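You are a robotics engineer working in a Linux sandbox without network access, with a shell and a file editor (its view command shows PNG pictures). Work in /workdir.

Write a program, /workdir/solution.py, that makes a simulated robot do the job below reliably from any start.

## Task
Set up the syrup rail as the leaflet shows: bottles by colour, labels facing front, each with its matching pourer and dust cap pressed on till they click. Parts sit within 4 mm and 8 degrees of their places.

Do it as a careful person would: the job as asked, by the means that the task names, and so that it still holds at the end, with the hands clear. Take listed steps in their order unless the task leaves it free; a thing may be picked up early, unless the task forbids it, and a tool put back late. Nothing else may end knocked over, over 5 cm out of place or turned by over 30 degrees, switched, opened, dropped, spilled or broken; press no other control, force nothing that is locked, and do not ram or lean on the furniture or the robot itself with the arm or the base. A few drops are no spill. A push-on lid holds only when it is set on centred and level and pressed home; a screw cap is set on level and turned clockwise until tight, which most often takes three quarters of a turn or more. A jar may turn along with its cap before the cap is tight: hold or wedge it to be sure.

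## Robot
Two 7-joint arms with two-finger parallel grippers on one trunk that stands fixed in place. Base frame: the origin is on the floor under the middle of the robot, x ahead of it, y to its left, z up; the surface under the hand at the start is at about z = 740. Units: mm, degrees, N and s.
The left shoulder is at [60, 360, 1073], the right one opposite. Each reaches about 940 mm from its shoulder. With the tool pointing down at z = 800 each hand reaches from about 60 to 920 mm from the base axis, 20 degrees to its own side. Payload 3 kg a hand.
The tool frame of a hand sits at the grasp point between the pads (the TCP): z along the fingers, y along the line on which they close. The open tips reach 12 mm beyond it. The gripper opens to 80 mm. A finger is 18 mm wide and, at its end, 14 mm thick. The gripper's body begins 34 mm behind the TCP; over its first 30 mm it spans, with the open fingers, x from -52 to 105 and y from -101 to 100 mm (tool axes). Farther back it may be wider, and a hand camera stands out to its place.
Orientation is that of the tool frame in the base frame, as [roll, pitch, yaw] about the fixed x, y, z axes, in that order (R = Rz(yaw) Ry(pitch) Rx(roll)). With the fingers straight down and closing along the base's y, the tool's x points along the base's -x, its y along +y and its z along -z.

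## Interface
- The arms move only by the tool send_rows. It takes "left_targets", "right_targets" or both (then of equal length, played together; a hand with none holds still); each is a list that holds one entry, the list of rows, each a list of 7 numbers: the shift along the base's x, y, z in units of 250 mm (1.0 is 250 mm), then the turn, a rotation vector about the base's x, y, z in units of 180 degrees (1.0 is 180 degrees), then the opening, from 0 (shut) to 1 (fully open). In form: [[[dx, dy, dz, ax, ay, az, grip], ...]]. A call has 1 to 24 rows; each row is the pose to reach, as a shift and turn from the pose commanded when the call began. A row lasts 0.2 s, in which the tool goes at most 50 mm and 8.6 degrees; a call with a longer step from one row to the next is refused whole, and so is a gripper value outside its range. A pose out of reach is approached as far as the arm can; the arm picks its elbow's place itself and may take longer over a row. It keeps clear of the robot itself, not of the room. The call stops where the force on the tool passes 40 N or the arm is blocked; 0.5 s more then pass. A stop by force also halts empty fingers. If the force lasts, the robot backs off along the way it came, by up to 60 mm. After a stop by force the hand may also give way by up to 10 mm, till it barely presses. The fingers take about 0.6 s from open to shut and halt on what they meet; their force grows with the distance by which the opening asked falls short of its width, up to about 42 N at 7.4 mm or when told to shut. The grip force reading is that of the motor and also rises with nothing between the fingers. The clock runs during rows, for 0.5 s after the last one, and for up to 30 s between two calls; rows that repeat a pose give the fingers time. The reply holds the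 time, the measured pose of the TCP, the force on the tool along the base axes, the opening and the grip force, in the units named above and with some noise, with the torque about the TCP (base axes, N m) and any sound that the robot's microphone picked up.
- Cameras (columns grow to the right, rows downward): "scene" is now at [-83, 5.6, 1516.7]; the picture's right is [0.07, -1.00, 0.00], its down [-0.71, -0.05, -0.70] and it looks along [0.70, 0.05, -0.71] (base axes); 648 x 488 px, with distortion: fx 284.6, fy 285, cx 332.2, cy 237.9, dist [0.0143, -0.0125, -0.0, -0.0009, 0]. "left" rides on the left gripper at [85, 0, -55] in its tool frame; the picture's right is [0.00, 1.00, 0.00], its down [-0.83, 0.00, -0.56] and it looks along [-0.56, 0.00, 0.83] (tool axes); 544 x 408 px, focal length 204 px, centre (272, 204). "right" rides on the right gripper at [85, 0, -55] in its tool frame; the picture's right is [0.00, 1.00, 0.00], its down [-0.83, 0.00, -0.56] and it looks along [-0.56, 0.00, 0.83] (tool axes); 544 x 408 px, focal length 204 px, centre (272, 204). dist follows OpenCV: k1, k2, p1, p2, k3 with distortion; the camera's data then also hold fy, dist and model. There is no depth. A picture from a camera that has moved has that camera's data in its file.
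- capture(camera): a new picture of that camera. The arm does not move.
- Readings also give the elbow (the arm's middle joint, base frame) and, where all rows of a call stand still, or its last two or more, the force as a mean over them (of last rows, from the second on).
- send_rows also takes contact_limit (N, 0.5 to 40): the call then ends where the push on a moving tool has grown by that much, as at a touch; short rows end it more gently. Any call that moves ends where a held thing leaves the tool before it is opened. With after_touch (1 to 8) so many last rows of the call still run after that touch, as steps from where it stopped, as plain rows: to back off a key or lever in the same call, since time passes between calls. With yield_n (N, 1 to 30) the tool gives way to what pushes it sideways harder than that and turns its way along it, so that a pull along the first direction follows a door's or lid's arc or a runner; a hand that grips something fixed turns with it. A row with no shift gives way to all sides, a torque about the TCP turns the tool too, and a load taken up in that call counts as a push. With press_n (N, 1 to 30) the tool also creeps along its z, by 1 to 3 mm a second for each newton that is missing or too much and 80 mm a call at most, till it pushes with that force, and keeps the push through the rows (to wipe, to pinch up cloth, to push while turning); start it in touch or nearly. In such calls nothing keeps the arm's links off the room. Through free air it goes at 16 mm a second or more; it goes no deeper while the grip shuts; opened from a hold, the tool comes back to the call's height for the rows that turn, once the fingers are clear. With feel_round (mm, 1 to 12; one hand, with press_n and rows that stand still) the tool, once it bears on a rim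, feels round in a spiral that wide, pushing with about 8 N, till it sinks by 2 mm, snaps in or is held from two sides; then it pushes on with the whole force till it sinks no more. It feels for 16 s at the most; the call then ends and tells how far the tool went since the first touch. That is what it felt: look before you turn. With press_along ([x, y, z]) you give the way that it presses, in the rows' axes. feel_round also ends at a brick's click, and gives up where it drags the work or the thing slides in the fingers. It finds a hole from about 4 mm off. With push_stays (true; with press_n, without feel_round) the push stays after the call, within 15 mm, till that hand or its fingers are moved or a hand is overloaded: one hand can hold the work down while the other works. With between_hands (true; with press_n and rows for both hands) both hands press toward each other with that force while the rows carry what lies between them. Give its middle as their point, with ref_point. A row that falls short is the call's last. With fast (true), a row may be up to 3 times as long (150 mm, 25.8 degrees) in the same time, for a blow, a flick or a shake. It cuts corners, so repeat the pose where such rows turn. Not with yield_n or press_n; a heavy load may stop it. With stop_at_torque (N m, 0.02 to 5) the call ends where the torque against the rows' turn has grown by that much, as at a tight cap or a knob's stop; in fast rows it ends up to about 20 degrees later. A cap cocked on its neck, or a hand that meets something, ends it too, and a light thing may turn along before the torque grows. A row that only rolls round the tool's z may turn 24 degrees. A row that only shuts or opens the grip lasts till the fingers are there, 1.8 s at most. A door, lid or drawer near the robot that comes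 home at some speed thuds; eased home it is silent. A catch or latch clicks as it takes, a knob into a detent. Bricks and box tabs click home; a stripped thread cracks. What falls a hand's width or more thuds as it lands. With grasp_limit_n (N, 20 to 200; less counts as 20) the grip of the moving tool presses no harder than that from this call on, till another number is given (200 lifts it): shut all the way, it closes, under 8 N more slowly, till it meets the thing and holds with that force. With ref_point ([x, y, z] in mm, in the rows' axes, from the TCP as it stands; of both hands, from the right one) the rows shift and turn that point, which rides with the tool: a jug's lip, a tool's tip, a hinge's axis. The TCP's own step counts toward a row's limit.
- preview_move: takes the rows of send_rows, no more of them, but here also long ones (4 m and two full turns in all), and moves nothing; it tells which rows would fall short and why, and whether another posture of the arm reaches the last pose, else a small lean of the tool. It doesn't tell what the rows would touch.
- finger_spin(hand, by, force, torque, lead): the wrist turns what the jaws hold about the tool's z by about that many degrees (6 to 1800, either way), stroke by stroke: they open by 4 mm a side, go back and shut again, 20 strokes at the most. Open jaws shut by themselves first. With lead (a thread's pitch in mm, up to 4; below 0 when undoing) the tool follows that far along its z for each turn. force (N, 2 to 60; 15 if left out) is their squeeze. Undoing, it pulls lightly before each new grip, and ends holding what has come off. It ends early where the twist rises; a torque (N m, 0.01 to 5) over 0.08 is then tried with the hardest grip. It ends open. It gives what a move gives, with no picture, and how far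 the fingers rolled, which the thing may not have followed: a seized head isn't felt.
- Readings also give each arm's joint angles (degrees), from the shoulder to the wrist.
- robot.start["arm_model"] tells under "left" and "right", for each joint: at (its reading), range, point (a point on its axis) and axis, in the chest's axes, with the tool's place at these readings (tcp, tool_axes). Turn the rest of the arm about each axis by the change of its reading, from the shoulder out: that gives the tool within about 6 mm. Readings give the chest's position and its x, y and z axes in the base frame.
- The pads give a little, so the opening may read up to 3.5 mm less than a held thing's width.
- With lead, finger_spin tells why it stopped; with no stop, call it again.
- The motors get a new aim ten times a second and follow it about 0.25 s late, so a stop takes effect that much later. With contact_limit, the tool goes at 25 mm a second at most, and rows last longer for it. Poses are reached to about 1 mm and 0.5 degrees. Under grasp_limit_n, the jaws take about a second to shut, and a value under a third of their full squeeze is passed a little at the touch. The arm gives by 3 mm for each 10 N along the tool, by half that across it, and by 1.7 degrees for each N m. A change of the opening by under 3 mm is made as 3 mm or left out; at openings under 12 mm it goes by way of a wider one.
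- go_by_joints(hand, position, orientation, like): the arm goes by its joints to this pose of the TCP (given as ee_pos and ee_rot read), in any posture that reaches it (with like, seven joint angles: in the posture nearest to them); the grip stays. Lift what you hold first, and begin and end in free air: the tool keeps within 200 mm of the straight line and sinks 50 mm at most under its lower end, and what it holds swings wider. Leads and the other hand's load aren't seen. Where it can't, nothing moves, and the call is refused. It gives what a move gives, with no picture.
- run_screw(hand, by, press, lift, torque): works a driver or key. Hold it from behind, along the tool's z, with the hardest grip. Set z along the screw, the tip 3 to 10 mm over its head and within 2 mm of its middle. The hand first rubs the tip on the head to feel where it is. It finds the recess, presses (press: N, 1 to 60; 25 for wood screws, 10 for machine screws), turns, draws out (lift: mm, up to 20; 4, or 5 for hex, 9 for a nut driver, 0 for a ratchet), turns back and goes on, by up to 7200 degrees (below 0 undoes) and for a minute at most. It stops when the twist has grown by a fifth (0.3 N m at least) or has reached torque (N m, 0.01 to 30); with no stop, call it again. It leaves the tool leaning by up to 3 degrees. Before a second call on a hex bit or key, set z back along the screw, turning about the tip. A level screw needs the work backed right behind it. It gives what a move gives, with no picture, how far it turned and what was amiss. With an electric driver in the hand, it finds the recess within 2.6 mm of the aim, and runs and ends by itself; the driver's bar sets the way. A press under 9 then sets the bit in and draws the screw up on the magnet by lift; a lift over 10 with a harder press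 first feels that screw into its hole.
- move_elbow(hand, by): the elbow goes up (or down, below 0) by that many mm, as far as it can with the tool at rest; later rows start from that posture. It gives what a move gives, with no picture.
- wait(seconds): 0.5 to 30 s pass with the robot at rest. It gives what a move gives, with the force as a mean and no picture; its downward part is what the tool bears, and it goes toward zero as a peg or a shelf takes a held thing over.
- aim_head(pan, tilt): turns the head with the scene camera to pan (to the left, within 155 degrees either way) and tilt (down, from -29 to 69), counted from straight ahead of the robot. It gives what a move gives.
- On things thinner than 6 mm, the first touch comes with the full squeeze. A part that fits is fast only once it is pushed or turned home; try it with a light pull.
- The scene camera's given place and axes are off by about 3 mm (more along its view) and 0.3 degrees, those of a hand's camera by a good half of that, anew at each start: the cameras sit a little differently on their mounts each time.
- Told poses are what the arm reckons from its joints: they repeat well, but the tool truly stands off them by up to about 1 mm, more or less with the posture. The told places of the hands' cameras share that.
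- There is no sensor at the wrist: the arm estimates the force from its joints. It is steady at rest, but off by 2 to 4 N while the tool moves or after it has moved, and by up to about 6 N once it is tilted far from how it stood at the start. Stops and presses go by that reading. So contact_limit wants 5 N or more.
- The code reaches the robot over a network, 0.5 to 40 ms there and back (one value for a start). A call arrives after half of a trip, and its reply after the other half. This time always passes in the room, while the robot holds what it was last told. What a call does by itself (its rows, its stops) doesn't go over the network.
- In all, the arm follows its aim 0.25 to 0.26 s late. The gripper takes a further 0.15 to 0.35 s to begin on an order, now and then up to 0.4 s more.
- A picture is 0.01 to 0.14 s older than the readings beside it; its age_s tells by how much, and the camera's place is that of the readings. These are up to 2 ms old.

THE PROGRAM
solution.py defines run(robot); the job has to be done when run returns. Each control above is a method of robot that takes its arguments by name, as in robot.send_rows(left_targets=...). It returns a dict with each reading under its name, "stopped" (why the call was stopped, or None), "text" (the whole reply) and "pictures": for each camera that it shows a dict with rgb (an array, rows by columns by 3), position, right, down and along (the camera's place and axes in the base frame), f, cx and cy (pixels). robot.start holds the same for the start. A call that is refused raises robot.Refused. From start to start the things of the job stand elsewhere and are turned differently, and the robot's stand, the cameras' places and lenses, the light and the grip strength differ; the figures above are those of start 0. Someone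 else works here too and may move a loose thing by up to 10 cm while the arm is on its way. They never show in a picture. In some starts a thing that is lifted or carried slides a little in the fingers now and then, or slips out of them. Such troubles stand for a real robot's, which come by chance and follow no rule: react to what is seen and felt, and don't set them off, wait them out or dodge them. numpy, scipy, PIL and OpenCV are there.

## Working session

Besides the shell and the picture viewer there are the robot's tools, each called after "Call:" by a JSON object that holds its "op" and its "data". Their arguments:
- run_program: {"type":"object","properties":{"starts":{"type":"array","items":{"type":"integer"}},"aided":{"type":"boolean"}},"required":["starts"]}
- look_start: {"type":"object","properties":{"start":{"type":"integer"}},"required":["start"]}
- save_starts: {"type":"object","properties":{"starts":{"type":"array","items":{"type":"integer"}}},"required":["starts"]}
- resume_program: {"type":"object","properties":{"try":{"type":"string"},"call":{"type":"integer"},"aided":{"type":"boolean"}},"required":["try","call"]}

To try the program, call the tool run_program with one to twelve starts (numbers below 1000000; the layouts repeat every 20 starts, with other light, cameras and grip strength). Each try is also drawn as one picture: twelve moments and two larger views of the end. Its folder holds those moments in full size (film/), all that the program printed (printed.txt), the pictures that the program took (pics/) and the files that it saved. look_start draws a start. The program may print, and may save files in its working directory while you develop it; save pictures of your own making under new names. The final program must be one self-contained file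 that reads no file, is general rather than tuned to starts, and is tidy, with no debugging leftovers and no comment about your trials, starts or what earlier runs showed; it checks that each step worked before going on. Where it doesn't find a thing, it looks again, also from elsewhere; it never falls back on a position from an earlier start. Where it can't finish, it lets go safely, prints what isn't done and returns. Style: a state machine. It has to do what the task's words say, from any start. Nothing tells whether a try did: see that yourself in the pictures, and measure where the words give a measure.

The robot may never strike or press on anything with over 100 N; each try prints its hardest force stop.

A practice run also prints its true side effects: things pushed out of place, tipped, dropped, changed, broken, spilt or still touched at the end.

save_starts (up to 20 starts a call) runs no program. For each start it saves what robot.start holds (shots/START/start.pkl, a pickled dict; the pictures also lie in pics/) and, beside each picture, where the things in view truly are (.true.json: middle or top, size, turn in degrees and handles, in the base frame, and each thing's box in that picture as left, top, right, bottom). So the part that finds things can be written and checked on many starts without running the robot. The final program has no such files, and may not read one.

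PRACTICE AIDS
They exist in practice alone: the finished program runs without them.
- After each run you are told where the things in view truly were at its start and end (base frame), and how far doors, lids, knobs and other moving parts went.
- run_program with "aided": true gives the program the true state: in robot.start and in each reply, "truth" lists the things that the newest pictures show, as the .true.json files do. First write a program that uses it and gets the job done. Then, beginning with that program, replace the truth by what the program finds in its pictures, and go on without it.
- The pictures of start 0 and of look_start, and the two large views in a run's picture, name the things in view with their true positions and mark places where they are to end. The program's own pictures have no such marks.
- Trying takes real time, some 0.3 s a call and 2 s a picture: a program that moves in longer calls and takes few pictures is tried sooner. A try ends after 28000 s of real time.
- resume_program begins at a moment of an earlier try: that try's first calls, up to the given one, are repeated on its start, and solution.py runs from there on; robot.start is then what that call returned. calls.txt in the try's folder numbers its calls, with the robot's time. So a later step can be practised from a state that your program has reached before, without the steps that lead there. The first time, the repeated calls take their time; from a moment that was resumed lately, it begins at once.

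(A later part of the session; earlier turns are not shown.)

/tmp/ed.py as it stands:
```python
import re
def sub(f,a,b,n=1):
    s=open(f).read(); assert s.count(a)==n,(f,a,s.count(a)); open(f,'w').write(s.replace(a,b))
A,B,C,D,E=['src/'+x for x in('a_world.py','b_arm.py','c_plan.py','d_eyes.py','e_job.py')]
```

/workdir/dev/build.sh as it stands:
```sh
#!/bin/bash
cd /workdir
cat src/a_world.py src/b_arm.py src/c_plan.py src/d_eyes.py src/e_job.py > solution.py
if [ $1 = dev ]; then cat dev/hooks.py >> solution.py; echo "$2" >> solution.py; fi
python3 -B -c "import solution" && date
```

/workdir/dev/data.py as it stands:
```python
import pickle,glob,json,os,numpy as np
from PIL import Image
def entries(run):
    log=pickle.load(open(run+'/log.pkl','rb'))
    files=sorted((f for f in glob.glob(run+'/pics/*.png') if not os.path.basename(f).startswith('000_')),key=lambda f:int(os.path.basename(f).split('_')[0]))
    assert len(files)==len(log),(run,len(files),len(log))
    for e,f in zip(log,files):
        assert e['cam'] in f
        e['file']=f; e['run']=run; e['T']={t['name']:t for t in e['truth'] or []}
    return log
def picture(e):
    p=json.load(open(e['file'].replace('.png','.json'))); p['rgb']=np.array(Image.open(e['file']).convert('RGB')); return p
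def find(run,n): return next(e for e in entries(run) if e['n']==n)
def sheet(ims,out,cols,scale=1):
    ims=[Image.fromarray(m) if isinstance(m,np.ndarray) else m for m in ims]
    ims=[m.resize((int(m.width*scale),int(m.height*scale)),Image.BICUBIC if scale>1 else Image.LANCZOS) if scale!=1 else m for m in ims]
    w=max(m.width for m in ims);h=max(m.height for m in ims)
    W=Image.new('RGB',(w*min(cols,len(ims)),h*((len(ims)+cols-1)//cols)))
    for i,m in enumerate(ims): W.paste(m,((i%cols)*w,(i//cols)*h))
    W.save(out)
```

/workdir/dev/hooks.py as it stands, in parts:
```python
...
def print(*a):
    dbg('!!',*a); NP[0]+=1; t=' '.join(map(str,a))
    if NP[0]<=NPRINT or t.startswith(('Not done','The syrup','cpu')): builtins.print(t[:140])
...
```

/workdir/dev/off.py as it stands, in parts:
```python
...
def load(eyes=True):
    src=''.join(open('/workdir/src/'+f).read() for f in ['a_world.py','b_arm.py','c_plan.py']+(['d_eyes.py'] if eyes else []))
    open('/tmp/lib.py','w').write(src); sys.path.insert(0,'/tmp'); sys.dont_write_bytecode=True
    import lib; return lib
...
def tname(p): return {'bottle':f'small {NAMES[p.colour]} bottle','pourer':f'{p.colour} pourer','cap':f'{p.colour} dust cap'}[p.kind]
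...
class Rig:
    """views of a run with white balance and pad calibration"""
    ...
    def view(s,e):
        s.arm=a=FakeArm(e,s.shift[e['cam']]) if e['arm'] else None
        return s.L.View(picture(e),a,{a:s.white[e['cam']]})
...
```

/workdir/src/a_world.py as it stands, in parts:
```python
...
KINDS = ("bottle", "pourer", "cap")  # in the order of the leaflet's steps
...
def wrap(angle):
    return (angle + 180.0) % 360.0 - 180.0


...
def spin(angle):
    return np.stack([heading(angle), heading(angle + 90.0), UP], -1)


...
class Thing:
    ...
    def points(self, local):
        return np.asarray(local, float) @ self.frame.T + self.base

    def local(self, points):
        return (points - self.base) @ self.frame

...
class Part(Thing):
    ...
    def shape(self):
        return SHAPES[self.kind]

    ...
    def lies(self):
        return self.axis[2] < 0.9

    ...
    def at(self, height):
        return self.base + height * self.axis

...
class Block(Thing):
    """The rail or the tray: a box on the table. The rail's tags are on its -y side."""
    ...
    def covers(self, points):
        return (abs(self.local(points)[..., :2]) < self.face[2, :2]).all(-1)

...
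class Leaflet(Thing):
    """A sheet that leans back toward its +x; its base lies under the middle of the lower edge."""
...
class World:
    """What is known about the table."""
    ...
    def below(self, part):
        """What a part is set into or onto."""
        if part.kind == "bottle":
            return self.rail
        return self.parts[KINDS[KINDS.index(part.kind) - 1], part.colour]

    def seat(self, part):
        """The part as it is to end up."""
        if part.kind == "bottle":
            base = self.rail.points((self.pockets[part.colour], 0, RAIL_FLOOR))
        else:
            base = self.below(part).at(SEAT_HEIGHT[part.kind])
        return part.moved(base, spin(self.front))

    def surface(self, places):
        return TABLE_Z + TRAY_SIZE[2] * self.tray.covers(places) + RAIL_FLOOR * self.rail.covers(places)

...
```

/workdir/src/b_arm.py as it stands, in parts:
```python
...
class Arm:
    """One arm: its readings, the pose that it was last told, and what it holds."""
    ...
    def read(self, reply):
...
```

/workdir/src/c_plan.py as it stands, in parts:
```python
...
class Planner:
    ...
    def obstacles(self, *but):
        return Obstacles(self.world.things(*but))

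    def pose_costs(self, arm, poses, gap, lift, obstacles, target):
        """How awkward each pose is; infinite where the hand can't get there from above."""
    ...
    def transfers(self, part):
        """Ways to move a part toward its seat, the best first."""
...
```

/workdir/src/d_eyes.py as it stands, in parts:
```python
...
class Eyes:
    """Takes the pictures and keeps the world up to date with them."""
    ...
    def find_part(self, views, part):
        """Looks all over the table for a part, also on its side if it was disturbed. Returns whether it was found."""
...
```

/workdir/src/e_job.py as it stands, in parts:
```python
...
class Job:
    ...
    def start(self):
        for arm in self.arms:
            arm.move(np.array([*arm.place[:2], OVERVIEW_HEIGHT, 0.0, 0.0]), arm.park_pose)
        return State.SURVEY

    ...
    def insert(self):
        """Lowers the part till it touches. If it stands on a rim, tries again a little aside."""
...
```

Call:
{"op": "run_program", "data": {"starts": [126,127,128,129,130,131], "aided": true}}

```text
start 126: the program crashed; ended at 20 s after 11 calls; force stops 0; side effects: none; picture: runs/018_start126/film.png
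truly, at the start (base frame, mm): syrup rail middle [653.0, 164.0, 762.0], turned 154.0 degrees; small grenadine bottle middle [653.0, 352.0, 824.0], turned 174.0 degrees; small mint bottle middle [718.0, 447.0, 824.0], turned -140.0 degrees; small banana bottle middle [735.0, 345.0, 824.0], turned -69.0 degrees; small curacao bottle middle [494.0, 369.0, 824.0], turned -103.0 degrees; small violet bottle middle [595.0, 483.0, 824.0], turned -18.0 degrees; red pourer middle [620.0, -190.0, 780.0], turned -119.0 degrees; red dust cap middle [499.0, -194.0, 777.0], turned -119.0 degrees; green pourer middle [484.0, -114.0, 780.0], turned -119.0 degrees; green dust cap middle [636.0, -269.0, 777.0], turned -119.0 degrees; yellow pourer middle [666.0, -215.0, 780.0], turned -119.0 degrees; yellow dust cap middle [454.0, -168.0, 777.0], turned -119.0 degrees; blue pourer middle [529.0, -139.0, 780.0], turned -119.0 degrees; blue dust cap middle [545.0, -219.0, 777.0], turned -119.0 degrees; purple pourer middle [575.0, -164.0, 780.0], turned -119.0 degrees; purple dust cap middle [590.0, -244.0, 777.0], turned -119.0 degrees
truly, at the end (base frame, mm): syrup rail middle [653.0, 164.0, 762.0], turned 154.0 degrees; small grenadine bottle middle [653.0, 352.0, 824.0], turned 174.0 degrees; small mint bottle middle [718.0, 447.0, 824.0], turned -140.0 degrees; small banana bottle middle [735.0, 345.0, 824.0], turned -69.0 degrees; small curacao bottle middle [494.0, 369.0, 824.0], turned -103.0 degrees; small violet bottle middle [595.0, 483.0, 824.0], turned -18.0 degrees; red pourer middle [620.0, -190.0, 780.0], turned -119.0 degrees; red dust cap middle [499.0, -194.0, 777.0], turned -119.0 degrees; green pourer middle [484.0, -114.0, 780.0], turned -119.0 degrees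; green dust cap middle [636.0, -269.0, 777.0], turned -119.0 degrees; yellow pourer middle [666.0, -215.0, 780.0], turned -119.0 degrees; yellow dust cap middle [454.0, -168.0, 777.0], turned -119.0 degrees; blue pourer middle [529.0, -139.0, 780.0], turned -119.0 degrees; blue dust cap middle [545.0, -219.0, 777.0], turned -119.0 degrees; purple pourer middle [575.0, -164.0, 780.0], turned -119.0 degrees; purple dust cap middle [590.0, -244.0, 777.0], turned -119.0 degrees
cpu 4 s, 3 pictures
Traceback (most recent call last):
  File "solution.py", line 1624, in run
    try: job.run()
         ~~~~~~~^^
  File "solution.py", line 1182, in run
    state = getattr(self, state.name.lower())()
  File "solution.py", line 1589, in g
    return f()
  File "solution.py", line 1293, in survey
    self.find_missing(self.overview, ["bottle"])
    ~~~~~~~~~~~~~~~~~^^^^^^^^^^^^^^^^^^^^^^^^^^^
  File "solution.py", line 1309, in find_missing
    if part.kind in kinds and part.base is None and self.eyes.find_part(views, part):
                                                    ~~~~~~~~~~~~~~~~~~~^^^^^^^^^^^^^
  File "solution.py", line 1113, in find_part
    return self.locate(views, part, reach, guesses)
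           ~~~~~~~~~~~^^^^^^^^^^^^^^^^^^^^^^^^^^^^^
  File "solution.py", line 1598, in g
    r=f(views,*a); msg=''
  File "solution.py", line 1081, in locate
    fits = [fit(views, guess, level_moves(reach, 16.0 * guess.lies), others, guess.middle) if is_part
                              ~~~~~~~~~~~^^^^^^^^^^^^^^^^^^^^^^^^^^
  File "solution.py", line 980, in level_moves
    return shifts((shift, 0, 0), (0, shift, 0)) + [(0, 0, 0, 0, 0, turn)] * (turn > 0)
                                                  ~~~~~~~~~~~~~~~~~~~~~~~~^~~~~~~~~~~~
TypeError: can't multiply sequence by non-int of type 'numpy.bool'

start 127: the program crashed; ended at 21 s after 11 calls; force stops 0; side effects: none; picture: runs/018_start127/film.png
truly, at the start (base frame, mm): syrup rail middle [676.0, 33.0, 762.0], turned -91.0 degrees; small grenadine bottle middle [696.0, 291.0, 824.0], turned -63.0 degrees; small mint bottle middle [763.0, 381.0, 824.0], turned -142.0 degrees; small banana bottle middle [892.0, 165.0, 824.0], turned -52.0 degrees; small curacao bottle middle [536.0, 257.0, 824.0], turned -109.0 degrees; small violet bottle middle [525.0, 361.0, 824.0], turned -43.0 degrees; red pourer middle [768.0, -242.0, 780.0], turned -87.0 degrees; red dust cap middle [668.0, -310.0, 777.0], turned -87.0 degrees; green pourer middle [612.0, -251.0, 780.0], turned -87.0 degrees; green dust cap middle [824.0, -301.0, 777.0], turned -87.0 degrees; yellow pourer middle [820.0, -239.0, 780.0], turned -87.0 degrees; yellow dust cap middle [616.0, -313.0, 777.0], turned -87.0 degrees; blue pourer middle [664.0, -248.0, 780.0], turned -87.0 degrees; blue dust cap middle [720.0, -307.0, 777.0], turned -87.0 degrees; purple pourer middle [716.0, -245.0, 780.0], turned -87.0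 degrees; purple dust cap middle [772.0, -304.0, 777.0], turned -87.0 degrees
truly, at the end (base frame, mm): syrup rail middle [676.0, 33.0, 762.0], turned -91.0 degrees; small grenadine bottle middle [696.0, 291.0, 824.0], turned -63.0 degrees; small mint bottle middle [763.0, 381.0, 824.0], turned -142.0 degrees; small banana bottle middle [892.0, 165.0, 824.0], turned -52.0 degrees; small curacao bottle middle [536.0, 257.0, 824.0], turned -109.0 degrees; small violet bottle middle [525.0, 361.0, 824.0], turned -43.0 degrees; red pourer middle [768.0, -242.0, 780.0], turned -87.0 degrees; red dust cap middle [668.0, -310.0, 777.0], turned -87.0 degrees; green pourer middle [612.0, -251.0, 780.0], turned -87.0 degrees; green dust cap middle [824.0, -301.0, 777.0], turned -87.0 degrees; yellow pourer middle [820.0, -239.0, 780.0], turned -87.0 degrees; yellow dust cap middle [616.0, -313.0, 777.0], turned -87.0 degrees; blue pourer middle [664.0, -248.0, 780.0], turned -87.0 degrees; blue dust cap middle [720.0, -307.0, 777.0], turned -87.0 degrees; purple pourer middle [716.0, -245.0, 780.0], turned -87.0 degrees; purple dust cap middle [772.0, -304.0, 777.0], turned -87.0 degrees
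cpu 4 s, 3 pictures
Traceback (most recent call last):
  File "solution.py", line 1624, in run
    try: job.run()
         ~~~~~~~^^
  File "solution.py", line 1182, in run
    state = getattr(self, state.name.lower())()
  File "solution.py", line 1589, in g
    return f()
  File "solution.py", line 1293, in survey
    self.find_missing(self.overview, ["bottle"])
    ~~~~~~~~~~~~~~~~~^^^^^^^^^^^^^^^^^^^^^^^^^^^
  File "solution.py", line 1309, in find_missing
    if part.kind in kinds and part.base is None and self.eyes.find_part(views, part):
                                                    ~~~~~~~~~~~~~~~~~~~^^^^^^^^^^^^^
  File "solution.py", line 1113, in find_part
    return self.locate(views, part, reach, guesses)
           ~~~~~~~~~~~^^^^^^^^^^^^^^^^^^^^^^^^^^^^^
  File "solution.py", line 1598, in g
    r=f(views,*a); msg=''
  File "solution.py", line 1081, in locate
    fits = [fit(views, guess, level_moves(reach, 16.0 * guess.lies), others, guess.middle) if is_part
                              ~~~~~~~~~~~^^^^^^^^^^^^^^^^^^^^^^^^^^
  File "solution.py", line 980, in level_moves
    return shifts((shift, 0, 0), (0, shift, 0)) + [(0, 0, 0, 0, 0, turn)] * (turn > 0)
                                                  ~~~~~~~~~~~~~~~~~~~~~~~~^~~~~~~~~~~~
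TypeError: can't multiply sequence by non-int of type 'numpy.bool'

start 128: the program crashed; ended at 20 s after 11 calls; force stops 0; side effects: none; picture: runs/018_start128/film.png
truly, at the start (base frame, mm): syrup rail middle [757.0, 42.0, 762.0], turned -83.0 degrees; small grenadine bottle middle [570.0, 181.0, 824.0], turned -62.0 degrees; small mint bottle middle [756.0, 404.0, 824.0], turned -130.0 degrees; small banana bottle middle [848.0, 306.0, 824.0], turned -55.0 degrees; small curacao bottle middle [612.0, 285.0, 824.0], turned 109.0 degrees; small violet bottle middle [669.0, 432.0, 824.0], turned -79.0 degrees; red pourer middle [700.0, -233.0, 780.0], turned -104.0 degrees; red dust cap middle [584.0, -268.0, 777.0], turned -104.0 degrees; green pourer middle [549.0, -195.0, 780.0], turned -104.0 degrees; green dust cap middle [735.0, -306.0, 777.0], turned -104.0 degrees; yellow pourer middle [750.0, -246.0, 780.0], turned -104.0 degrees; yellow dust cap middle [534.0, -255.0, 777.0], turned -104.0 degrees; blue pourer middle [599.0, -208.0, 780.0], turned -104.0 degrees; blue dust cap middle [634.0, -281.0, 777.0], turned -104.0 degrees; purple pourer middle [650.0, -221.0, 780.0], turned -104.0 degrees; purple dust cap middle [685.0, -293.0, 777.0], turned -104.0 degrees
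truly, at the end (base frame, mm): syrup rail middle [757.0, 42.0, 762.0], turned -83.0 degrees; small grenadine bottle middle [570.0, 181.0, 824.0], turned -62.0 degrees; small mint bottle middle [756.0, 404.0, 824.0], turned -130.0 degrees; small banana bottle middle [848.0, 306.0, 824.0], turned -55.0 degrees; small curacao bottle middle [612.0, 285.0, 824.0], turned 109.0 degrees; small violet bottle middle [669.0, 432.0, 824.0], turned -79.0 degrees; red pourer middle [700.0, -233.0, 780.0], turned -104.0 degrees; red dust cap middle [584.0, -268.0, 777.0], turned -104.0 degrees; green pourer middle [549.0, -195.0, 780.0], turned -104.0 degrees; green dust cap middle [735.0, -306.0, 777.0], turned -104.0 degrees; yellow pourer middle [750.0, -246.0, 780.0], turned -104.0 degrees; yellow dust cap middle [534.0, -255.0, 777.0], turned -104.0 degrees; blue pourer middle [599.0, -208.0, 780.0], turned -104.0 degrees; blue dust cap middle [634.0, -281.0, 777.0], turned -104.0 degrees; purple pourer middle [650.0, -221.0, 780.0], turned -104.0 degrees; purple dust cap middle [685.0, -293.0, 777.0], turned -104.0 degrees
cpu 4 s, 3 pictures
Traceback (most recent call last):
  File "solution.py", line 1624, in run
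    try: job.run()
         ~~~~~~~^^
  File "solution.py", line 1182, in run
    state = getattr(self, state.name.lower())()
  File "solution.py", line 1589, in g
    return f()
  File "solution.py", line 1293, in survey
    self.find_missing(self.overview, ["bottle"])
    ~~~~~~~~~~~~~~~~~^^^^^^^^^^^^^^^^^^^^^^^^^^^
  File "solution.py", line 1309, in find_missing
    if part.kind in kinds and part.base is None and self.eyes.find_part(views, part):
                                                    ~~~~~~~~~~~~~~~~~~~^^^^^^^^^^^^^
  File "solution.py", line 1113, in find_part
    return self.locate(views, part, reach, guesses)
           ~~~~~~~~~~~^^^^^^^^^^^^^^^^^^^^^^^^^^^^^
  File "solution.py", line 1598, in g
    r=f(views,*a); msg=''
  File "solution.py", line 1081, in locate
    fits = [fit(views, guess, level_moves(reach, 16.0 * guess.lies), others, guess.middle) if is_part
                              ~~~~~~~~~~~^^^^^^^^^^^^^^^^^^^^^^^^^^
  File "solution.py", line 980, in level_moves
    return shifts((shift, 0, 0), (0, shift, 0)) + [(0, 0, 0, 0, 0, turn)] * (turn > 0)
                                                  ~~~~~~~~~~~~~~~~~~~~~~~~^~~~~~~~~~~~
TypeError: can't multiply sequence by non-int of type 'numpy.bool'

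start 129: the program crashed; ended at 20 s after 11 calls; force stops 0; side effects: none; picture: runs/018_start129/film.png
truly, at the start (base frame, mm): syrup rail middle [614.0, 185.0, 762.0], turned -9.0 degrees; small grenadine bottle middle [652.0, 349.0, 824.0], turned -76.0 degrees; small mint bottle middle [779.0, 503.0, 824.0], turned -127.0 degrees; small banana bottle middle [760.0, 323.0, 824.0], turned -73.0 degrees; small curacao bottle middle [490.0, 364.0, 824.0], turned -106.0 degrees; small violet bottle middle [574.0, 455.0, 824.0], turned -57.0 degrees; red pourer middle [612.0, 5.0, 780.0], turned -63.0 degrees; red dust cap middle [548.0, -98.0, 777.0], turned -63.0 degrees; green pourer middle [473.0, -67.0, 780.0], turned -63.0 degrees; green dust cap middle [686.0, -26.0, 777.0], turned -63.0 degrees; yellow pourer middle [658.0, 29.0, 780.0], turned -63.0 degrees; yellow dust cap middle [502.0, -122.0, 777.0], turned -63.0 degrees; blue pourer middle [519.0, -43.0, 780.0], turned -63.0 degrees; blue dust cap middle [594.0, -74.0, 777.0], turned -63.0 degrees; purple pourer middle [566.0, -19.0, 780.0], turned -63.0 degrees; purple dust cap middle [640.0, -50.0, 777.0], turned -63.0 degrees
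truly, at the end (base frame, mm): syrup rail middle [614.0, 185.0, 762.0], turned -9.0 degrees; small grenadine bottle middle [652.0, 349.0, 824.0], turned -76.0 degrees; small mint bottle middle [779.0, 503.0, 824.0], turned -127.0 degrees; small banana bottle middle [760.0, 323.0, 824.0], turned -73.0 degrees; small curacao bottle middle [490.0, 364.0, 824.0], turned -106.0 degrees; small violet bottle middle [574.0, 455.0, 824.0], turned -57.0 degrees; red pourer middle [612.0, 5.0, 780.0], turned -63.0 degrees; red dust cap middle [548.0, -98.0, 777.0], turned -63.0 degrees; green pourer middle [473.0, -67.0, 780.0], turned -63.0 degrees; green dust cap middle [686.0, -26.0, 777.0], turned -63.0 degrees; yellow pourer middle [658.0, 29.0, 780.0], turned -63.0 degrees; yellow dust cap middle [502.0, -122.0, 777.0], turned -63.0 degrees; blue pourer middle [519.0, -43.0, 780.0], turned -63.0 degrees; blue dust cap middle [594.0, -74.0, 777.0], turned -63.0 degrees; purple pourer middle [566.0, -19.0, 780.0], turned -63.0 degrees; purple dust cap middle [640.0, -50.0, 777.0], turned -63.0 degrees
cpu 4 s, 3 pictures
Traceback (most recent call last):
  File "solution.py", line 1624, in run
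    try: job.run()
         ~~~~~~~^^
  File "solution.py", line 1182, in run
    state = getattr(self, state.name.lower())()
  File "solution.py", line 1589, in g
    return f()
  File "solution.py", line 1293, in survey
    self.find_missing(self.overview, ["bottle"])
    ~~~~~~~~~~~~~~~~~^^^^^^^^^^^^^^^^^^^^^^^^^^^
  File "solution.py", line 1309, in find_missing
    if part.kind in kinds and part.base is None and self.eyes.find_part(views, part):
                                                    ~~~~~~~~~~~~~~~~~~~^^^^^^^^^^^^^
  File "solution.py", line 1113, in find_part
    return self.locate(views, part, reach, guesses)
           ~~~~~~~~~~~^^^^^^^^^^^^^^^^^^^^^^^^^^^^^
  File "solution.py", line 1598, in g
    r=f(views,*a); msg=''
  File "solution.py", line 1081, in locate
    fits = [fit(views, guess, level_moves(reach, 16.0 * guess.lies), others, guess.middle) if is_part
                              ~~~~~~~~~~~^^^^^^^^^^^^^^^^^^^^^^^^^^
  File "solution.py", line 980, in level_moves
    return shifts((shift, 0, 0), (0, shift, 0)) + [(0, 0, 0, 0, 0, turn)] * (turn > 0)
                                                  ~~~~~~~~~~~~~~~~~~~~~~~~^~~~~~~~~~~~
TypeError: can't multiply sequence by non-int of type 'numpy.bool'

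start 130: the program crashed; ended at 20 s after 11 calls; force stops 0; side effects: none; picture: runs/018_start130/film.png
truly, at the start (base frame, mm): syrup rail middle [708.0, 101.0, 762.0], turned -89.0 degrees; small grenadine bottle middle [694.0, 332.0, 824.0], turned -67.0 degrees; small mint bottle middle [765.0, 475.0, 824.0], turned -101.0 degrees; small banana bottle middle [839.0, 332.0, 824.0], turned -160.0 degrees; small curacao bottle middle [601.0, 341.0, 824.0], turned -83.0 degrees; small violet bottle middle [623.0, 449.0, 824.0], turned -80.0 degrees; red pourer middle [699.0, -203.0, 780.0], turned -112.0 degrees; red dust cap middle [579.0, -222.0, 777.0], turned -112.0 degrees; green pourer middle [554.0, -145.0, 780.0], turned -112.0 degrees; green dust cap middle [724.0, -280.0, 777.0], turned -112.0 degrees; yellow pourer middle [747.0, -222.0, 780.0], turned -112.0 degrees; yellow dust cap middle [531.0, -202.0, 777.0], turned -112.0 degrees; blue pourer middle [602.0, -164.0, 780.0], turned -112.0 degrees; blue dust cap middle [627.0, -241.0, 777.0], turned -112.0 degrees; purple pourer middle [650.0, -183.0, 780.0], turned -112.0 degrees; purple dust cap middle [676.0, -260.0, 777.0], turned -112.0 degrees
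truly, at the end (base frame, mm): syrup rail middle [708.0, 101.0, 762.0], turned -89.0 degrees; small grenadine bottle middle [694.0, 332.0, 824.0], turned -67.0 degrees; small mint bottle middle [765.0, 475.0, 824.0], turned -101.0 degrees; small banana bottle middle [839.0, 332.0, 824.0], turned -160.0 degrees; small curacao bottle middle [601.0, 341.0, 824.0], turned -83.0 degrees; small violet bottle middle [623.0, 449.0, 824.0], turned -80.0 degrees; red pourer middle [699.0, -203.0, 780.0], turned -112.0 degrees; red dust cap middle [579.0, -222.0, 777.0], turned -112.0 degrees; green pourer middle [554.0, -145.0, 780.0], turned -112.0 degrees; green dust cap middle [724.0, -280.0, 777.0], turned -112.0 degrees; yellow pourer middle [747.0, -222.0, 780.0], turned -112.0 degrees; yellow dust cap middle [531.0, -202.0, 777.0], turned -112.0 degrees; blue pourer middle [602.0, -164.0, 780.0], turned -112.0 degrees; blue dust cap middle [627.0, -241.0, 777.0], turned -112.0 degrees; purple pourer middle [650.0, -183.0, 780.0], turned -112.0 degrees; purple dust cap middle [676.0, -260.0, 777.0], turned -112.0 degrees
cpu 4 s, 3 pictures
Traceback (most recent call last):
  File "solution.py", line 1624, in run
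    try: job.run()
         ~~~~~~~^^
  File "solution.py", line 1182, in run
    state = getattr(self, state.name.lower())()
  File "solution.py", line 1589, in g
    return f()
  File "solution.py", line 1293, in survey
    self.find_missing(self.overview, ["bottle"])
    ~~~~~~~~~~~~~~~~~^^^^^^^^^^^^^^^^^^^^^^^^^^^
  File "solution.py", line 1309, in find_missing
    if part.kind in kinds and part.base is None and self.eyes.find_part(views, part):
                                                    ~~~~~~~~~~~~~~~~~~~^^^^^^^^^^^^^
  File "solution.py", line 1113, in find_part
    return self.locate(views, part, reach, guesses)
           ~~~~~~~~~~~^^^^^^^^^^^^^^^^^^^^^^^^^^^^^
  File "solution.py", line 1598, in g
    r=f(views,*a); msg=''
  File "solution.py", line 1081, in locate
    fits = [fit(views, guess, level_moves(reach, 16.0 * guess.lies), others, guess.middle) if is_part
                              ~~~~~~~~~~~^^^^^^^^^^^^^^^^^^^^^^^^^^
  File "solution.py", line 980, in level_moves
    return shifts((shift, 0, 0), (0, shift, 0)) + [(0, 0, 0, 0, 0, turn)] * (turn > 0)
                                                  ~~~~~~~~~~~~~~~~~~~~~~~~^~~~~~~~~~~~
TypeError: can't multiply sequence by non-int of type 'numpy.bool'

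start 131: the program crashed; ended at 20 s after 11 calls; force stops 0; side effects: none; picture: runs/018_start131/film.png
truly, at the start (base frame, mm): syrup rail middle [621.0, 109.0, 762.0], turned -93.0 degrees; small grenadine bottle middle [640.0, 350.0, 824.0], turned -65.0 degrees; small mint bottle middle [683.0, 475.0, 824.0], turned -144.0 degrees; small banana bottle middle [818.0, 253.0, 824.0], turned -62.0 degrees; small curacao bottle middle [434.0, 294.0, 824.0], turned -110.0 degrees; small violet bottle middle [546.0, 396.0, 824.0], turned -42.0 degrees; red pourer middle [549.0, -149.0, 780.0], turned -65.0 degrees; red dust cap middle [481.0, -249.0, 777.0], turned -65.0 degrees; green pourer middle [408.0, -214.0, 780.0], turned -65.0 degrees; green dust cap middle [622.0, -184.0, 777.0], turned -65.0 degrees; yellow pourer middle [597.0, -128.0, 780.0], turned -65.0 degrees; yellow dust cap middle [433.0, -271.0, 777.0], turned -65.0 degrees; blue pourer middle [455.0, -193.0, 780.0], turned -65.0 degrees; blue dust cap middle [528.0, -227.0, 777.0], turned -65.0 degrees; purple pourer middle [502.0, -171.0, 780.0], turned -65.0 degrees; purple dust cap middle [575.0, -206.0, 777.0], turned -65.0 degrees
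truly, at the end (base frame, mm): syrup rail middle [621.0, 109.0, 762.0], turned -93.0 degrees; small grenadine bottle middle [640.0, 350.0, 824.0], turned -65.0 degrees; small mint bottle middle [683.0, 475.0, 824.0], turned -144.0 degrees; small banana bottle middle [818.0, 253.0, 824.0], turned -62.0 degrees; small curacao bottle middle [434.0, 294.0, 824.0], turned -110.0 degrees; small violet bottle middle [546.0, 396.0, 824.0], turned -42.0 degrees; red pourer middle [549.0, -149.0, 780.0], turned -65.0 degrees; red dust cap middle [481.0, -249.0, 777.0], turned -65.0 degrees; green pourer middle [408.0, -214.0, 780.0], turned -65.0 degrees; green dust cap middle [622.0, -184.0, 777.0], turned -65.0 degrees; yellow pourer middle [597.0, -128.0, 780.0], turned -65.0 degrees; yellow dust cap middle [433.0, -271.0, 777.0], turned -65.0 degrees; blue pourer middle [455.0, -193.0, 780.0], turned -65.0 degrees; blue dust cap middle [528.0, -227.0, 777.0], turned -65.0 degrees; purple pourer middle [502.0, -171.0, 780.0], turned -65.0 degrees; purple dust cap middle [575.0, -206.0, 777.0], turned -65.0 degrees
cpu 4 s, 3 pictures
Traceback (most recent call last):
  File "solution.py", line 1624, in run
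    try: job.run()
         ~~~~~~~^^
  File "solution.py", line 1182, in run
    state = getattr(self, state.name.lower())()
  File "solution.py", line 1589, in g
    return f()
  File "solution.py", line 1293, in survey
    self.find_missing(self.overview, ["bottle"])
    ~~~~~~~~~~~~~~~~~^^^^^^^^^^^^^^^^^^^^^^^^^^^
  File "solution.py", line 1309, in find_missing
    if part.kind in kinds and part.base is None and self.eyes.find_part(views, part):
                                                    ~~~~~~~~~~~~~~~~~~~^^^^^^^^^^^^^
  File "solution.py", line 1113, in find_part
    return self.locate(views, part, reach, guesses)
           ~~~~~~~~~~~^^^^^^^^^^^^^^^^^^^^^^^^^^^^^
  File "solution.py", line 1598, in g
    r=f(views,*a); msg=''
  File "solution.py", line 1081, in locate
    fits = [fit(views, guess, level_moves(reach, 16.0 * guess.lies), others, guess.middle) if is_part
                              ~~~~~~~~~~~^^^^^^^^^^^^^^^^^^^^^^^^^^
  File "solution.py", line 980, in level_moves
    return shifts((shift, 0, 0), (0, shift, 0)) + [(0, 0, 0, 0, 0, turn)] * (turn > 0)
                                                  ~~~~~~~~~~~~~~~~~~~~~~~~^~~~~~~~~~~~
TypeError: can't multiply sequence by non-int of type 'numpy.bool'
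```

```bash
cd /workdir; rm -rf runs/018_*; sed -i 's/        return self.axis\[2\] < 0.9/        return float(self.axis[2]) < 0.9/' src/a_world.py
cat > dev/ev_lying.py <<'E'
import sys,time; sys.path.insert(0,'/workdir/dev')
from off import *
L=load(); ims=[]
import math
class FR:
    def __init__(s,st): s.start=st
def world_at(e,es):
    w=L.World(); 
    for p in w.parts.values():
        p.base,p.frame,p.done=e['parts'][str(p)]
    b=e['blocks']; pl=lambda a:(np.array([a[0],a[1],740.]),L.spin(a[2]))
    w.rail=L.Block(*pl(b['rail']),L.RAIL_SIZE); w.tray=L.Block(*pl(b['tray']),L.TRAY_SIZE); w.leaflet=L.Leaflet(*pl(b['leaflet']))
    w.pockets=e['pockets']; return w
if __name__=='__main__':
  for r in sorted(glob.glob('runs/016_*')):
    rig=Rig(L,r); es=rig.es; done=set()
    st=pickle.load(open('shots/%d/start.pkl'%(int(r[-3:])%20),'rb'))
    for i,e in enumerate(es):
        if e['state']!='search' or i<6: continue
        ov=[x for x in es[:i] if x['state']=='survey'][-3:]; w=world_at(e,es); eyes=L.Eyes(None,w)
        T={}
        for x in ov+[e]: T.update(x['T'])
        for p in w.parts.values():
            t=T.get(tname(p))
            if not t or t['tilt']<20 or (str(p),tuple(np.round(np.array(t['centre'])/30))) in done: continue
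            done.add((str(p),tuple(np.round(np.array(t['centre'])/30))))
            p.base=None; p.disturbed=True; views=[rig.view(x) for x in ov+[e]]; t0=time.time()
            ok=eyes.find_part(views,p); msg=''
            if ok:
                msg='%s lies %d facing %.0f err %s'%(p.middle,p.lies,p.facing,p.middle-t['centre'])
                arms=[L.Arm(FR(st),s) for s in('left','right')]; pl=L.Planner(w,arms); w.tray_holes=[np.array([0,0,24.])]
                if p.kind=='bottle' or w.below(p).done:
                    tr=pl.transfers(p); msg+=' | %d transfers'%len(tr)+(' %s az %.0f tilt %.0f -> az %.0f cost %.0f %s'%(tr[0].arm.side,*tr[0].pick[3:],tr[0].azimuth,tr[0].cost,tr[0].final) if tr else '')
            print(r[-3:],e['n'],p,t['centre'],t['tilt'],ok,msg,'%.1fs'%(time.time()-t0),flush=True)
E
python3 -B dev/ev_lying.py
```

```text
120 220 green pourer [469.0, -95.0, 754.0] 93 True [468.32 -95.93 754.5 ] lies 1 facing 126 err [-0.68 -0.93  0.5 ] | 28 transfers right az -54 tilt -0 -> az 260 cost 42 True 11.3s
120 306 blue pourer [538.0, -64.0, 754.0] 93 True [537.35 -62.9  754.5 ] lies 1 facing -118 err [-0.65  1.1   0.5 ] | 7 transfers right az 62 tilt -0 -> az 260 cost 51 True 16.9s
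120 333 blue pourer [399.0, -625.0, 754.0] 93 True [ 398.37 -625.73  754.5 ] lies 1 facing -169 err [-0.63 -0.73  0.5 ] | 13 transfers right az 11 tilt -0 -> az 260 cost 41 True 11.3s
120 386 purple pourer [624.0, -79.0, 754.0] 93 True [623.94 -79.51 754.5 ] lies 1 facing 18 err [-0.06 -0.51  0.5 ] | 0 transfers 11.8s
120 516 purple pourer [607.0, -34.0, 754.0] 93 True [605.19 -34.   754.5 ] lies 1 facing 27 err [-1.81 -0.    0.5 ] | 0 transfers 11.8s
120 516 yellow cap [597.0, -148.0, 772.0] 89 True [ 595.96 -149.61  772.  ] lies 1 facing 81 err [-1.04 -1.61  0.  ] | 21 transfers left az -99 tilt -0 -> az 229 cost 39 True 14.4s
121 201 blue bottle [591.0, 129.0, 766.0] 90 True [591.44 128.03 766.  ] lies 1 facing 120 err [ 0.44 -0.97  0.  ] | 0 transfers 26.5s
121 316 green pourer [704.0, -156.0, 762.0] 61 True [ 707.2  -153.61  754.5 ] lies 1 facing -85 err [ 3.2   2.39 -7.5 ] | 0 transfers 8.1s
121 367 yellow pourer [881.0, -142.0, 754.0] 93 True [ 880.34 -142.68  754.5 ] lies 1 facing 80 err [-0.66 -0.68  0.5 ] | 0 transfers 12.0s
121 442 purple pourer [710.0, -264.0, 778.0] 93 True [ 711.12 -265.    778.5 ] lies 1 facing -76 err [ 1.12 -1.    0.5 ] | 0 transfers 9.8s
121 537 red cap [605.0, -209.0, 748.0] 88 True [ 607.3  -208.69  748.  ] lies 1 facing -23 err [2.3  0.31 0.  ] | 0 transfers 8.5s
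122 247 yellow pourer [709.0, -129.0, 754.0] 93 True [ 708.37 -129.22  754.5 ] lies 1 facing 41 err [-0.63 -0.22  0.5 ] | 0 transfers 14.1s
122 315 red pourer [589.0, -35.0, 754.0] 93 True [590.31 -35.88 754.5 ] lies 1 facing 42 err [ 1.31 -0.88  0.5 ] | 3 transfers left az 42 tilt 0 -> az -63 cost 109 True 11.5s
122 342 red pourer [416.0, -553.0, 754.0] 93 True [ 413.52 -549.06  754.5 ] lies 1 facing 4 err [-2.48  3.94  0.5 ] | 11 transfers right az 4 tilt -45 -> az 27 cost 60 True 7.4s
122 433 blue cap [528.0, -135.0, 748.0] 89 True [ 527.48 -134.84  748.  ] lies 1 facing 174 err [-0.52  0.16  0.  ] | 15 transfers left az -6 tilt 25 -> az -153 cost 52 True 11.4s
123 264 yellow pourer [717.0, -87.0, 758.0] 72 True [716.37 -88.92 754.5 ] lies 1 facing -36 err [-0.63 -1.92 -3.5 ] | 0 transfers 12.8s
123 435 blue cap [614.0, -39.0, 748.0] 88 True [615.97 -38.78 748.  ] lies 1 facing -109 err [1.97 0.22 0.  ] | 3 transfers left az -109 tilt -35 -> az 244 cost 108 True 11.1s
123 514 purple cap [680.0, -22.0, 748.0] 90 True [680.62 -22.23 748.  ] lies 1 facing 74 err [ 0.62 -0.23  0.  ] | 0 transfers 13.9s
124 234 purple pourer [716.0, 75.0, 754.0] 93 True [717.42  74.82 754.5 ] lies 1 facing 24 err [ 1.42 -0.18  0.5 ] | 0 transfers 13.7s
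124 282 blue pourer [504.0, 125.0, 754.0] 93 True [504.07 124.19 754.5 ] lies 1 facing 119 err [ 0.07 -0.81  0.5 ] | 0 transfers 13.0s
124 428 blue pourer [510.0, 153.0, 754.0] 93 True [509.44 150.97 754.5 ] lies 1 facing 168 err [-0.56 -2.03  0.5 ] | 0 transfers 11.4s
124 428 yellow cap [534.0, 56.0, 748.0] 90 True [534.77  55.97 748.  ] lies 1 facing -28 err [ 0.77 -0.03  0.  ] | 24 transfers right az 152 tilt -0 -> az -66 cost 43 True 11.4s
124 580 green cap [681.0, -9.0, 772.0] 88 True [681.26  -9.73 772.  ] lies 1 facing 123 err [ 0.26 -0.73  0.  ] | 20 transfers left az -57 tilt -0 -> az -95 cost 52 True 6.9s
124 658 yellow cap [627.0, 78.0, 748.0] 88 True [627.6   77.69 748.  ] lies 1 facing 16 err [ 0.6  -0.31  0.  ] | 0 transfers 14.5s
125 244 blue pourer [787.0, -38.0, 754.0] 93 True [787.96 -38.71 754.5 ] lies 1 facing 20 err [ 0.96 -0.71  0.5 ] | 0 transfers 13.3s
125 319 yellow pourer [645.0, -77.0, 754.0] 93 True [645.58 -76.71 754.5 ] lies 1 facing -171 err [0.58 0.29 0.5 ] | 0 transfers 16.2s
125 365 green pourer [614.0, -88.0, 754.0] 92 True [615.1  -88.29 754.5 ] lies 1 facing 52 err [ 1.1  -0.29  0.5 ] | 0 transfers 11.8s
125 396 red pourer [696.0, -152.0, 754.0] 93 True [ 696.35 -152.96  754.5 ] lies 1 facing -41 err [ 0.35 -0.96  0.5 ] | 0 transfers 11.6s
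```

```bash
cd /workdir; cat > dev/ev_lying2.py <<'E'
from ev_lying import *
cases=[]
if not os.path.exists('/tmp/cases.pkl'):
  for r in sorted(glob.glob('runs/016_*')):
    rig=Rig(L,r); es=rig.es; done=set()
    for i,e in enumerate(es):
        if e['state']!='search' or i<6: continue
        ov=[x for x in es[:i] if x['state']=='survey'][-3:]; w=world_at(e,es); eyes=L.Eyes(None,w)
        T={}
        for x in ov+[e]: T.update(x['T'])
        for p in w.parts.values():
            t=T.get(tname(p))
            if not t or t['tilt']<20 or str(p) in done: continue
            done.add(str(p))
            p.base=None; p.disturbed=True; views=[rig.view(x) for x in ov+[e]]
            if eyes.find_part(views,p): cases.append((r,{k:v for k,v in e.items() if k in('parts','blocks','pockets','n')},(p.kind,p.colour),p.base,p.frame))
  pickle.dump(cases,open('/tmp/cases.pkl','wb'))
cases=pickle.load(open('/tmp/cases.pkl','rb'))
def setup(c,clear):
    r,e,key,b,f=c; w=world_at(e,None); p=w.parts[key]; p.base,p.frame=b,f
    w.tray_holes=[]
    for q in w.parts.values():
        if q is not p and q.base is not None and L.KINDS.index(q.kind)<=L.KINDS.index(p.kind) and clear and (q.kind=='bottle' or w.below(q).done):
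            s=w.seat(q); q.base,q.frame,q.done=s.base,s.frame,True
    st=pickle.load(open('shots/%d/start.pkl'%(int(r[-3:])%20),'rb'))
    arms=[L.Arm(FR(st),s) for s in('left','right')]
    return w,p,arms,L.Planner(w,arms)
if __name__=='__main__':
  for c in cases:
    out=''
    for clear in (0,1):
        w,p,arms,pl=setup(c,clear); ob=pl.obstacles(p); res=[]
        for sk in (0,15,30,45,60,75,90):
            pt=p.middle if sk>=75 else p.at(p.shape.grip_height)
            gap=p.shape.opening if sk==0 else {'pourer':80 if sk>30 else 50,'cap':42,'bottle':80}[p.kind]
            poses=[(*pt[:2],max(pt[2],w.surface(pt)+16.5),p.facing+s*sk+h,t) for s in(1,-1) for h in(0,180) for t in(0,-15,-25,-35,-45,15,25)]
            res.append(sum(np.isfinite(pl.pose_costs(a,poses,gap,45,ob,pt)[0]).sum() for a in arms))
        out+=' '+' '.join('%2d'%x for x in res)+' tr %2d |'%len(pl.transfers(p))
    print(c[0][-3:],'%-14s'%p,'rail y %4.0f x %4.0f'%tuple(w.rail.local(p.middle)[[1,0]]),'ang %3.0f'%abs(L.wrap(2*(p.facing-w.rail.facing))/2),'tray' if w.tray.covers(p.middle) else '    ',out,flush=True)
E
cd dev; (cd ..; python3 -B dev/ev_lying2.py)
```

```text
120 green pourer   rail y  169 x  222 ang  44       28 30 31 37 28  6  0 tr 28 | 36 36 37 40 40 16  8 tr 29 |
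120 blue pourer    rail y  124 x  160 ang  71       10 11  9  6  8  6  0 tr  7 | 14 20 23 14 14  4  0 tr 13 |Traceback (most recent call last):
  File "/workdir/dev/ev_lying2.py", line 38, in <module>
    out+=' '+' '.join('%2d'%x for x in res)+' tr %2d |'%len(pl.transfers(p))
                                                            ~~~~~~~~~~~~^^^
  File "/tmp/lib.py", line 667, in transfers
    for base in self.stops(part):
                ~~~~~~~~~~^^^^^^
  File "/tmp/lib.py", line 623, in stops
    holes = world.tray.points(world.tray_holes)
  File "/tmp/lib.py", line 124, in points
    return np.asarray(local, float) @ self.frame.T + self.base
           ~~~~~~~~~~~~~~~~~~~~~~~~~^~~~~~~~~~~~~~
ValueError: matmul: Input operand 1 has a mismatch in its core dimension 0, with gufunc signature (n?,k),(k,m?)->(n?,m?) (size 3 is different from 0)
```

```bash
cd /workdir; cat > /tmp/e2.py <<'E'
exec(open('/tmp/ed.py').read())
sub(C,'''            holes = world.tray.points(world.tray_holes)
''','''            holes = map(world.tray.points, world.tray_holes)
''')
E
python3 /tmp/e2.py; python3 -B dev/ev_lying2.py
```

```text
120 green pourer   rail y  169 x  222 ang  44       28 30 31 37 28  6  0 tr 28 | 36 36 37 40 40 16  8 tr 29 |
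120 blue pourer    rail y  124 x  160 ang  71       10 11  9  6  8  6  0 tr  7 | 14 20 23 14 14  4  0 tr 13 |
120 purple pourer  rail y  125 x   72 ang  29        0  0  0  0  0  6 12 tr  0 |  0  0  0  0  0  6 12 tr  0 |
120 yellow cap     rail y  200 x   87 ang  88 tray  26 25 28 38 38 38 42 tr 21 | 26 25 29 37 36 39 44 tr 18 |
121 blue bottle    rail y -170 x  121 ang  81       20 16 12 15 24 44 42 tr  0 | 36 40 40 40 42 46 46 tr 43 |
121 green pourer   rail y  135 x  118 ang  73        0  0  0  0  0  0  0 tr  0 |  0  0  0  0  0  0  0 tr  0 |
121 yellow pourer  rail y  186 x  -53 ang  59        0  0  0  0  2  3  0 tr  0 |  0  0  0  0  2  4  6 tr  0 |
121 purple pourer  rail y  240 x  151 ang  83 tray   0  0  0  7  5  4  0 tr  0 |  0  0  0  7  5  4  0 tr  0 |
121 red cap        rail y  150 x  229 ang  44        0  0  0  0  0  0  0 tr  0 |  0  0  0  0  0  0  0 tr  0 |
122 yellow pourer  rail y  -34 x  236 ang  76        0  0  2  1  1  0  0 tr  0 |  0  0  2  1  1  0  0 tr  0 |
122 red pourer     rail y -100 x   96 ang  75       12 10  9  6  0  0  0 tr  3 | 12 10  9  6  0  0  0 tr  3 |
122 blue cap       rail y -198 x  159 ang  57       28 19 22 33 35 26 30 tr 15 | 28 19 22 33 35 29 32 tr  8 |
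123 yellow pourer  rail y   32 x -229 ang  50        0  0  0  0  0  0  0 tr  0 |  0  0  0  0  0  0  0 tr  0 |
123 blue cap       rail y  128 x -171 ang  24        4 11 20 20 23 33 34 tr  3 | 14 18 25 25 23 33 38 tr  6 |
123 purple cap     rail y   62 x -160 ang  20        0  0  0  0  2  2  0 tr  0 |  0  0  0  0  2  2  0 tr  0 |
124 purple pourer  rail y -108 x  118 ang  29        0  0  0  0  0  1  2 tr  0 |  0  0  2  0  0  6  2 tr  0 |
124 blue pourer    rail y  -80 x -100 ang  55        0  3  3  3  0  0  0 tr  0 |  0  3  3  3  0  0  0 tr  0 |
124 yellow cap     rail y -146 x  -62 ang  22       20 17 11  9  9 14 10 tr 24 | 20 17 11  9 11 14 12 tr 22 |
124 green cap      rail y -195 x   88 ang  52 tray  30 33 32 34 31 34 32 tr 20 | 30 34 29 32 35 39 38 tr 19 |
125 blue pourer    rail y  -86 x   99 ang   5        0  0  0  0  3  4  0 tr  0 |  0  0  0  0  2  3  0 tr  0 |
125 yellow pourer  rail y  -61 x  -46 ang  16        0  0  0  0  0  0  0 tr  0 |  0  0  0  0  0  0  0 tr  0 |
125 green pourer   rail y  -59 x  -81 ang  28        0  0  0  0  0  0  0 tr  0 |  0  0  0  0  0  0  0 tr  0 |
125 red pourer     rail y -152 x  -33 ang  66        8  3  5  5  2  0  0 tr  0 | 10  3  5  5  2  0  0 tr  0 |
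```

```bash
cd /workdir; dev/build.sh dev "DROP={'bottle':.2,'pourer':.5,'cap':.6}; SEED=1; DROP_ROWS=3; NPRINT=0"
```

```text
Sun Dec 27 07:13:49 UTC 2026
```

Call:
{"op": "run_program", "data": {"starts": [126,127,129], "aided": true}}

```text
start 126: the program ran to its end; ended at 955 s after 548 calls; force stops 0; side effects: none; picture: runs/019_start126/film.png
truly, at the start (base frame, mm): syrup rail middle [653.0, 164.0, 762.0], turned 154.0 degrees; small grenadine bottle middle [653.0, 352.0, 824.0], turned 174.0 degrees; small mint bottle middle [718.0, 447.0, 824.0], turned -140.0 degrees; small banana bottle middle [735.0, 345.0, 824.0], turned -69.0 degrees; small curacao bottle middle [494.0, 369.0, 824.0], turned -103.0 degrees; small violet bottle middle [595.0, 483.0, 824.0], turned -18.0 degrees; red pourer middle [620.0, -190.0, 780.0], turned -119.0 degrees; red dust cap middle [499.0, -194.0, 777.0], turned -119.0 degrees; green pourer middle [484.0, -114.0, 780.0], turned -119.0 degrees; green dust cap middle [636.0, -269.0, 777.0], turned -119.0 degrees; yellow pourer middle [666.0, -215.0, 780.0], turned -119.0 degrees; yellow dust cap middle [454.0, -168.0, 777.0], turned -119.0 degrees; blue pourer middle [529.0, -139.0, 780.0], turned -119.0 degrees; blue dust cap middle [545.0, -219.0, 777.0], turned -119.0 degrees; purple pourer middle [575.0, -164.0, 780.0], turned -119.0 degrees; purple dust cap middle [590.0, -244.0, 777.0], turned -119.0 degrees
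truly, at the end (base frame, mm): syrup rail middle [653.0, 164.0, 762.0], turned 154.0 degrees; small grenadine bottle middle [778.0, 100.0, 830.0], turned 153.0 degrees; small mint bottle middle [717.0, 132.0, 830.0], turned 153.0 degrees; small banana bottle middle [653.0, 164.0, 830.0], turned 153.0 degrees; small curacao bottle middle [592.0, 196.0, 830.0], turned 153.0 degrees; small violet bottle middle [527.0, 228.0, 830.0], turned 154.0 degrees; red pourer middle [672.0, -96.0, 774.0], turned -114.0 degrees; red dust cap middle [499.0, -194.0, 777.0], turned -119.0 degrees; green pourer middle [717.0, 132.0, 930.0], turned -101.0 degrees; green dust cap middle [717.0, 132.0, 960.0], turned 102.0 degrees; yellow pourer middle [653.0, 164.0, 930.0], turned -116.0 degrees; yellow dust cap middle [653.0, 164.0, 960.0], turned -72.0 degrees; blue pourer middle [592.0, 196.0, 930.0], turned -101.0 degrees; blue dust cap middle [592.0, 196.0, 960.0], turned -1.0 degrees; purple pourer middle [527.0, 228.0, 930.0], turned -101.0 degrees; purple dust cap middle [527.0, 228.0, 960.0], turned -84.0 degrees
Not done: red pourer, red cap
cpu 222 s, 122 pictures

start 127: the program ran to its end; ended at 961 s after 522 calls; force stops 0; side effects: none; picture: runs/019_start127/film.png
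truly, at the start (base frame, mm): syrup rail middle [676.0, 33.0, 762.0], turned -91.0 degrees; small grenadine bottle middle [696.0, 291.0, 824.0], turned -63.0 degrees; small mint bottle middle [763.0, 381.0, 824.0], turned -142.0 degrees; small banana bottle middle [892.0, 165.0, 824.0], turned -52.0 degrees; small curacao bottle middle [536.0, 257.0, 824.0], turned -109.0 degrees; small violet bottle middle [525.0, 361.0, 824.0], turned -43.0 degrees; red pourer middle [768.0, -242.0, 780.0], turned -87.0 degrees; red dust cap middle [668.0, -310.0, 777.0], turned -87.0 degrees; green pourer middle [612.0, -251.0, 780.0], turned -87.0 degrees; green dust cap middle [824.0, -301.0, 777.0], turned -87.0 degrees; yellow pourer middle [820.0, -239.0, 780.0], turned -87.0 degrees; yellow dust cap middle [616.0, -313.0, 777.0], turned -87.0 degrees; blue pourer middle [664.0, -248.0, 780.0], turned -87.0 degrees; blue dust cap middle [720.0, -307.0, 777.0], turned -87.0 degrees; purple pourer middle [716.0, -245.0, 780.0], turned -87.0 degrees; purple dust cap middle [772.0, -304.0, 777.0], turned -87.0 degrees
truly, at the end (base frame, mm): syrup rail middle [676.0, 33.0, 762.0], turned -91.0 degrees; small grenadine bottle middle [679.0, 172.0, 830.0], turned -92.0 degrees; small mint bottle middle [678.0, 102.0, 830.0], turned -91.0 degrees; small banana bottle middle [677.0, 33.0, 830.0], turned -91.0 degrees; small curacao bottle middle [675.0, -39.0, 830.0], turned -92.0 degrees; small violet bottle middle [675.0, -106.0, 830.0], turned -92.0 degrees; red pourer middle [679.0, 172.0, 930.0], turned 152.0 degrees; red dust cap middle [679.0, 172.0, 960.0], turned 123.0 degrees; green pourer middle [649.0, -182.0, 754.0], turned -117.0 degrees; green dust cap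 middle [824.0, -301.0, 777.0], turned -87.0 degrees; yellow pourer middle [747.0, -104.0, 774.0], turned -84.0 degrees; yellow dust cap middle [616.0, -313.0, 777.0], turned -87.0 degrees; blue pourer middle [675.0, -39.0, 930.0], turned -89.0 degrees; blue dust cap middle [675.0, -39.0, 960.0], turned 20.0 degrees; purple pourer middle [675.0, -106.0, 930.0], turned -58.0 degrees; purple dust cap middle [675.0, -106.0, 960.0], turned -57.0 degrees
Not done: green pourer, yellow pourer, green cap, yellow cap
cpu 272 s, 112 pictures

start 129: the program ran to its end; ended at 1237 s after 758 calls; force stops 0; side effects: none; picture: runs/019_start129/film.png
truly, at the start (base frame, mm): syrup rail middle [614.0, 185.0, 762.0], turned -9.0 degrees; small grenadine bottle middle [652.0, 349.0, 824.0], turned -76.0 degrees; small mint bottle middle [779.0, 503.0, 824.0], turned -127.0 degrees; small banana bottle middle [760.0, 323.0, 824.0], turned -73.0 degrees; small curacao bottle middle [490.0, 364.0, 824.0], turned -106.0 degrees; small violet bottle middle [574.0, 455.0, 824.0], turned -57.0 degrees; red pourer middle [612.0, 5.0, 780.0], turned -63.0 degrees; red dust cap middle [548.0, -98.0, 777.0], turned -63.0 degrees; green pourer middle [473.0, -67.0, 780.0], turned -63.0 degrees; green dust cap middle [686.0, -26.0, 777.0], turned -63.0 degrees; yellow pourer middle [658.0, 29.0, 780.0], turned -63.0 degrees; yellow dust cap middle [502.0, -122.0, 777.0], turned -63.0 degrees; blue pourer middle [519.0, -43.0, 780.0], turned -63.0 degrees; blue dust cap middle [594.0, -74.0, 777.0], turned -63.0 degrees; purple pourer middle [566.0, -19.0, 780.0], turned -63.0 degrees; purple dust cap middle [640.0, -50.0, 777.0], turned -63.0 degrees
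truly, at the end (base frame, mm): syrup rail middle [614.0, 185.0, 762.0], turned -9.0 degrees; small grenadine bottle middle [476.0, 207.0, 830.0], turned -8.0 degrees; small mint bottle middle [545.0, 197.0, 830.0], turned -8.0 degrees; small banana bottle middle [613.0, 186.0, 830.0], turned -9.0 degrees; small curacao bottle middle [683.0, 175.0, 830.0], turned -9.0 degrees; small violet bottle middle [754.0, 165.0, 830.0], turned -8.0 degrees; red pourer middle [476.0, 207.0, 930.0], turned -56.0 degrees; red dust cap middle [540.0, -73.0, 777.0], turned -63.0 degrees; green pourer middle [545.0, 197.0, 930.0], turned -60.0 degrees; green dust cap middle [545.0, 197.0, 960.0], turned -50.0 degrees; yellow pourer middle [613.0, 186.0, 930.0], turned -42.0 degrees; yellow dust cap middle [613.0, 186.0, 960.0], turned -45.0 degrees; blue pourer middle [552.0, 1.0, 798.0], turned -64.0 degrees; blue dust cap middle [596.0, -73.0, 777.0], turned -63.0 degrees; purple pourer middle [754.0, 165.0, 930.0], turned -70.0 degrees; purple dust cap middle [754.0, 165.0, 960.0], turned -61.0 degrees
Not done: blue pourer, red cap, blue cap
cpu 322 s, 168 pictures
```

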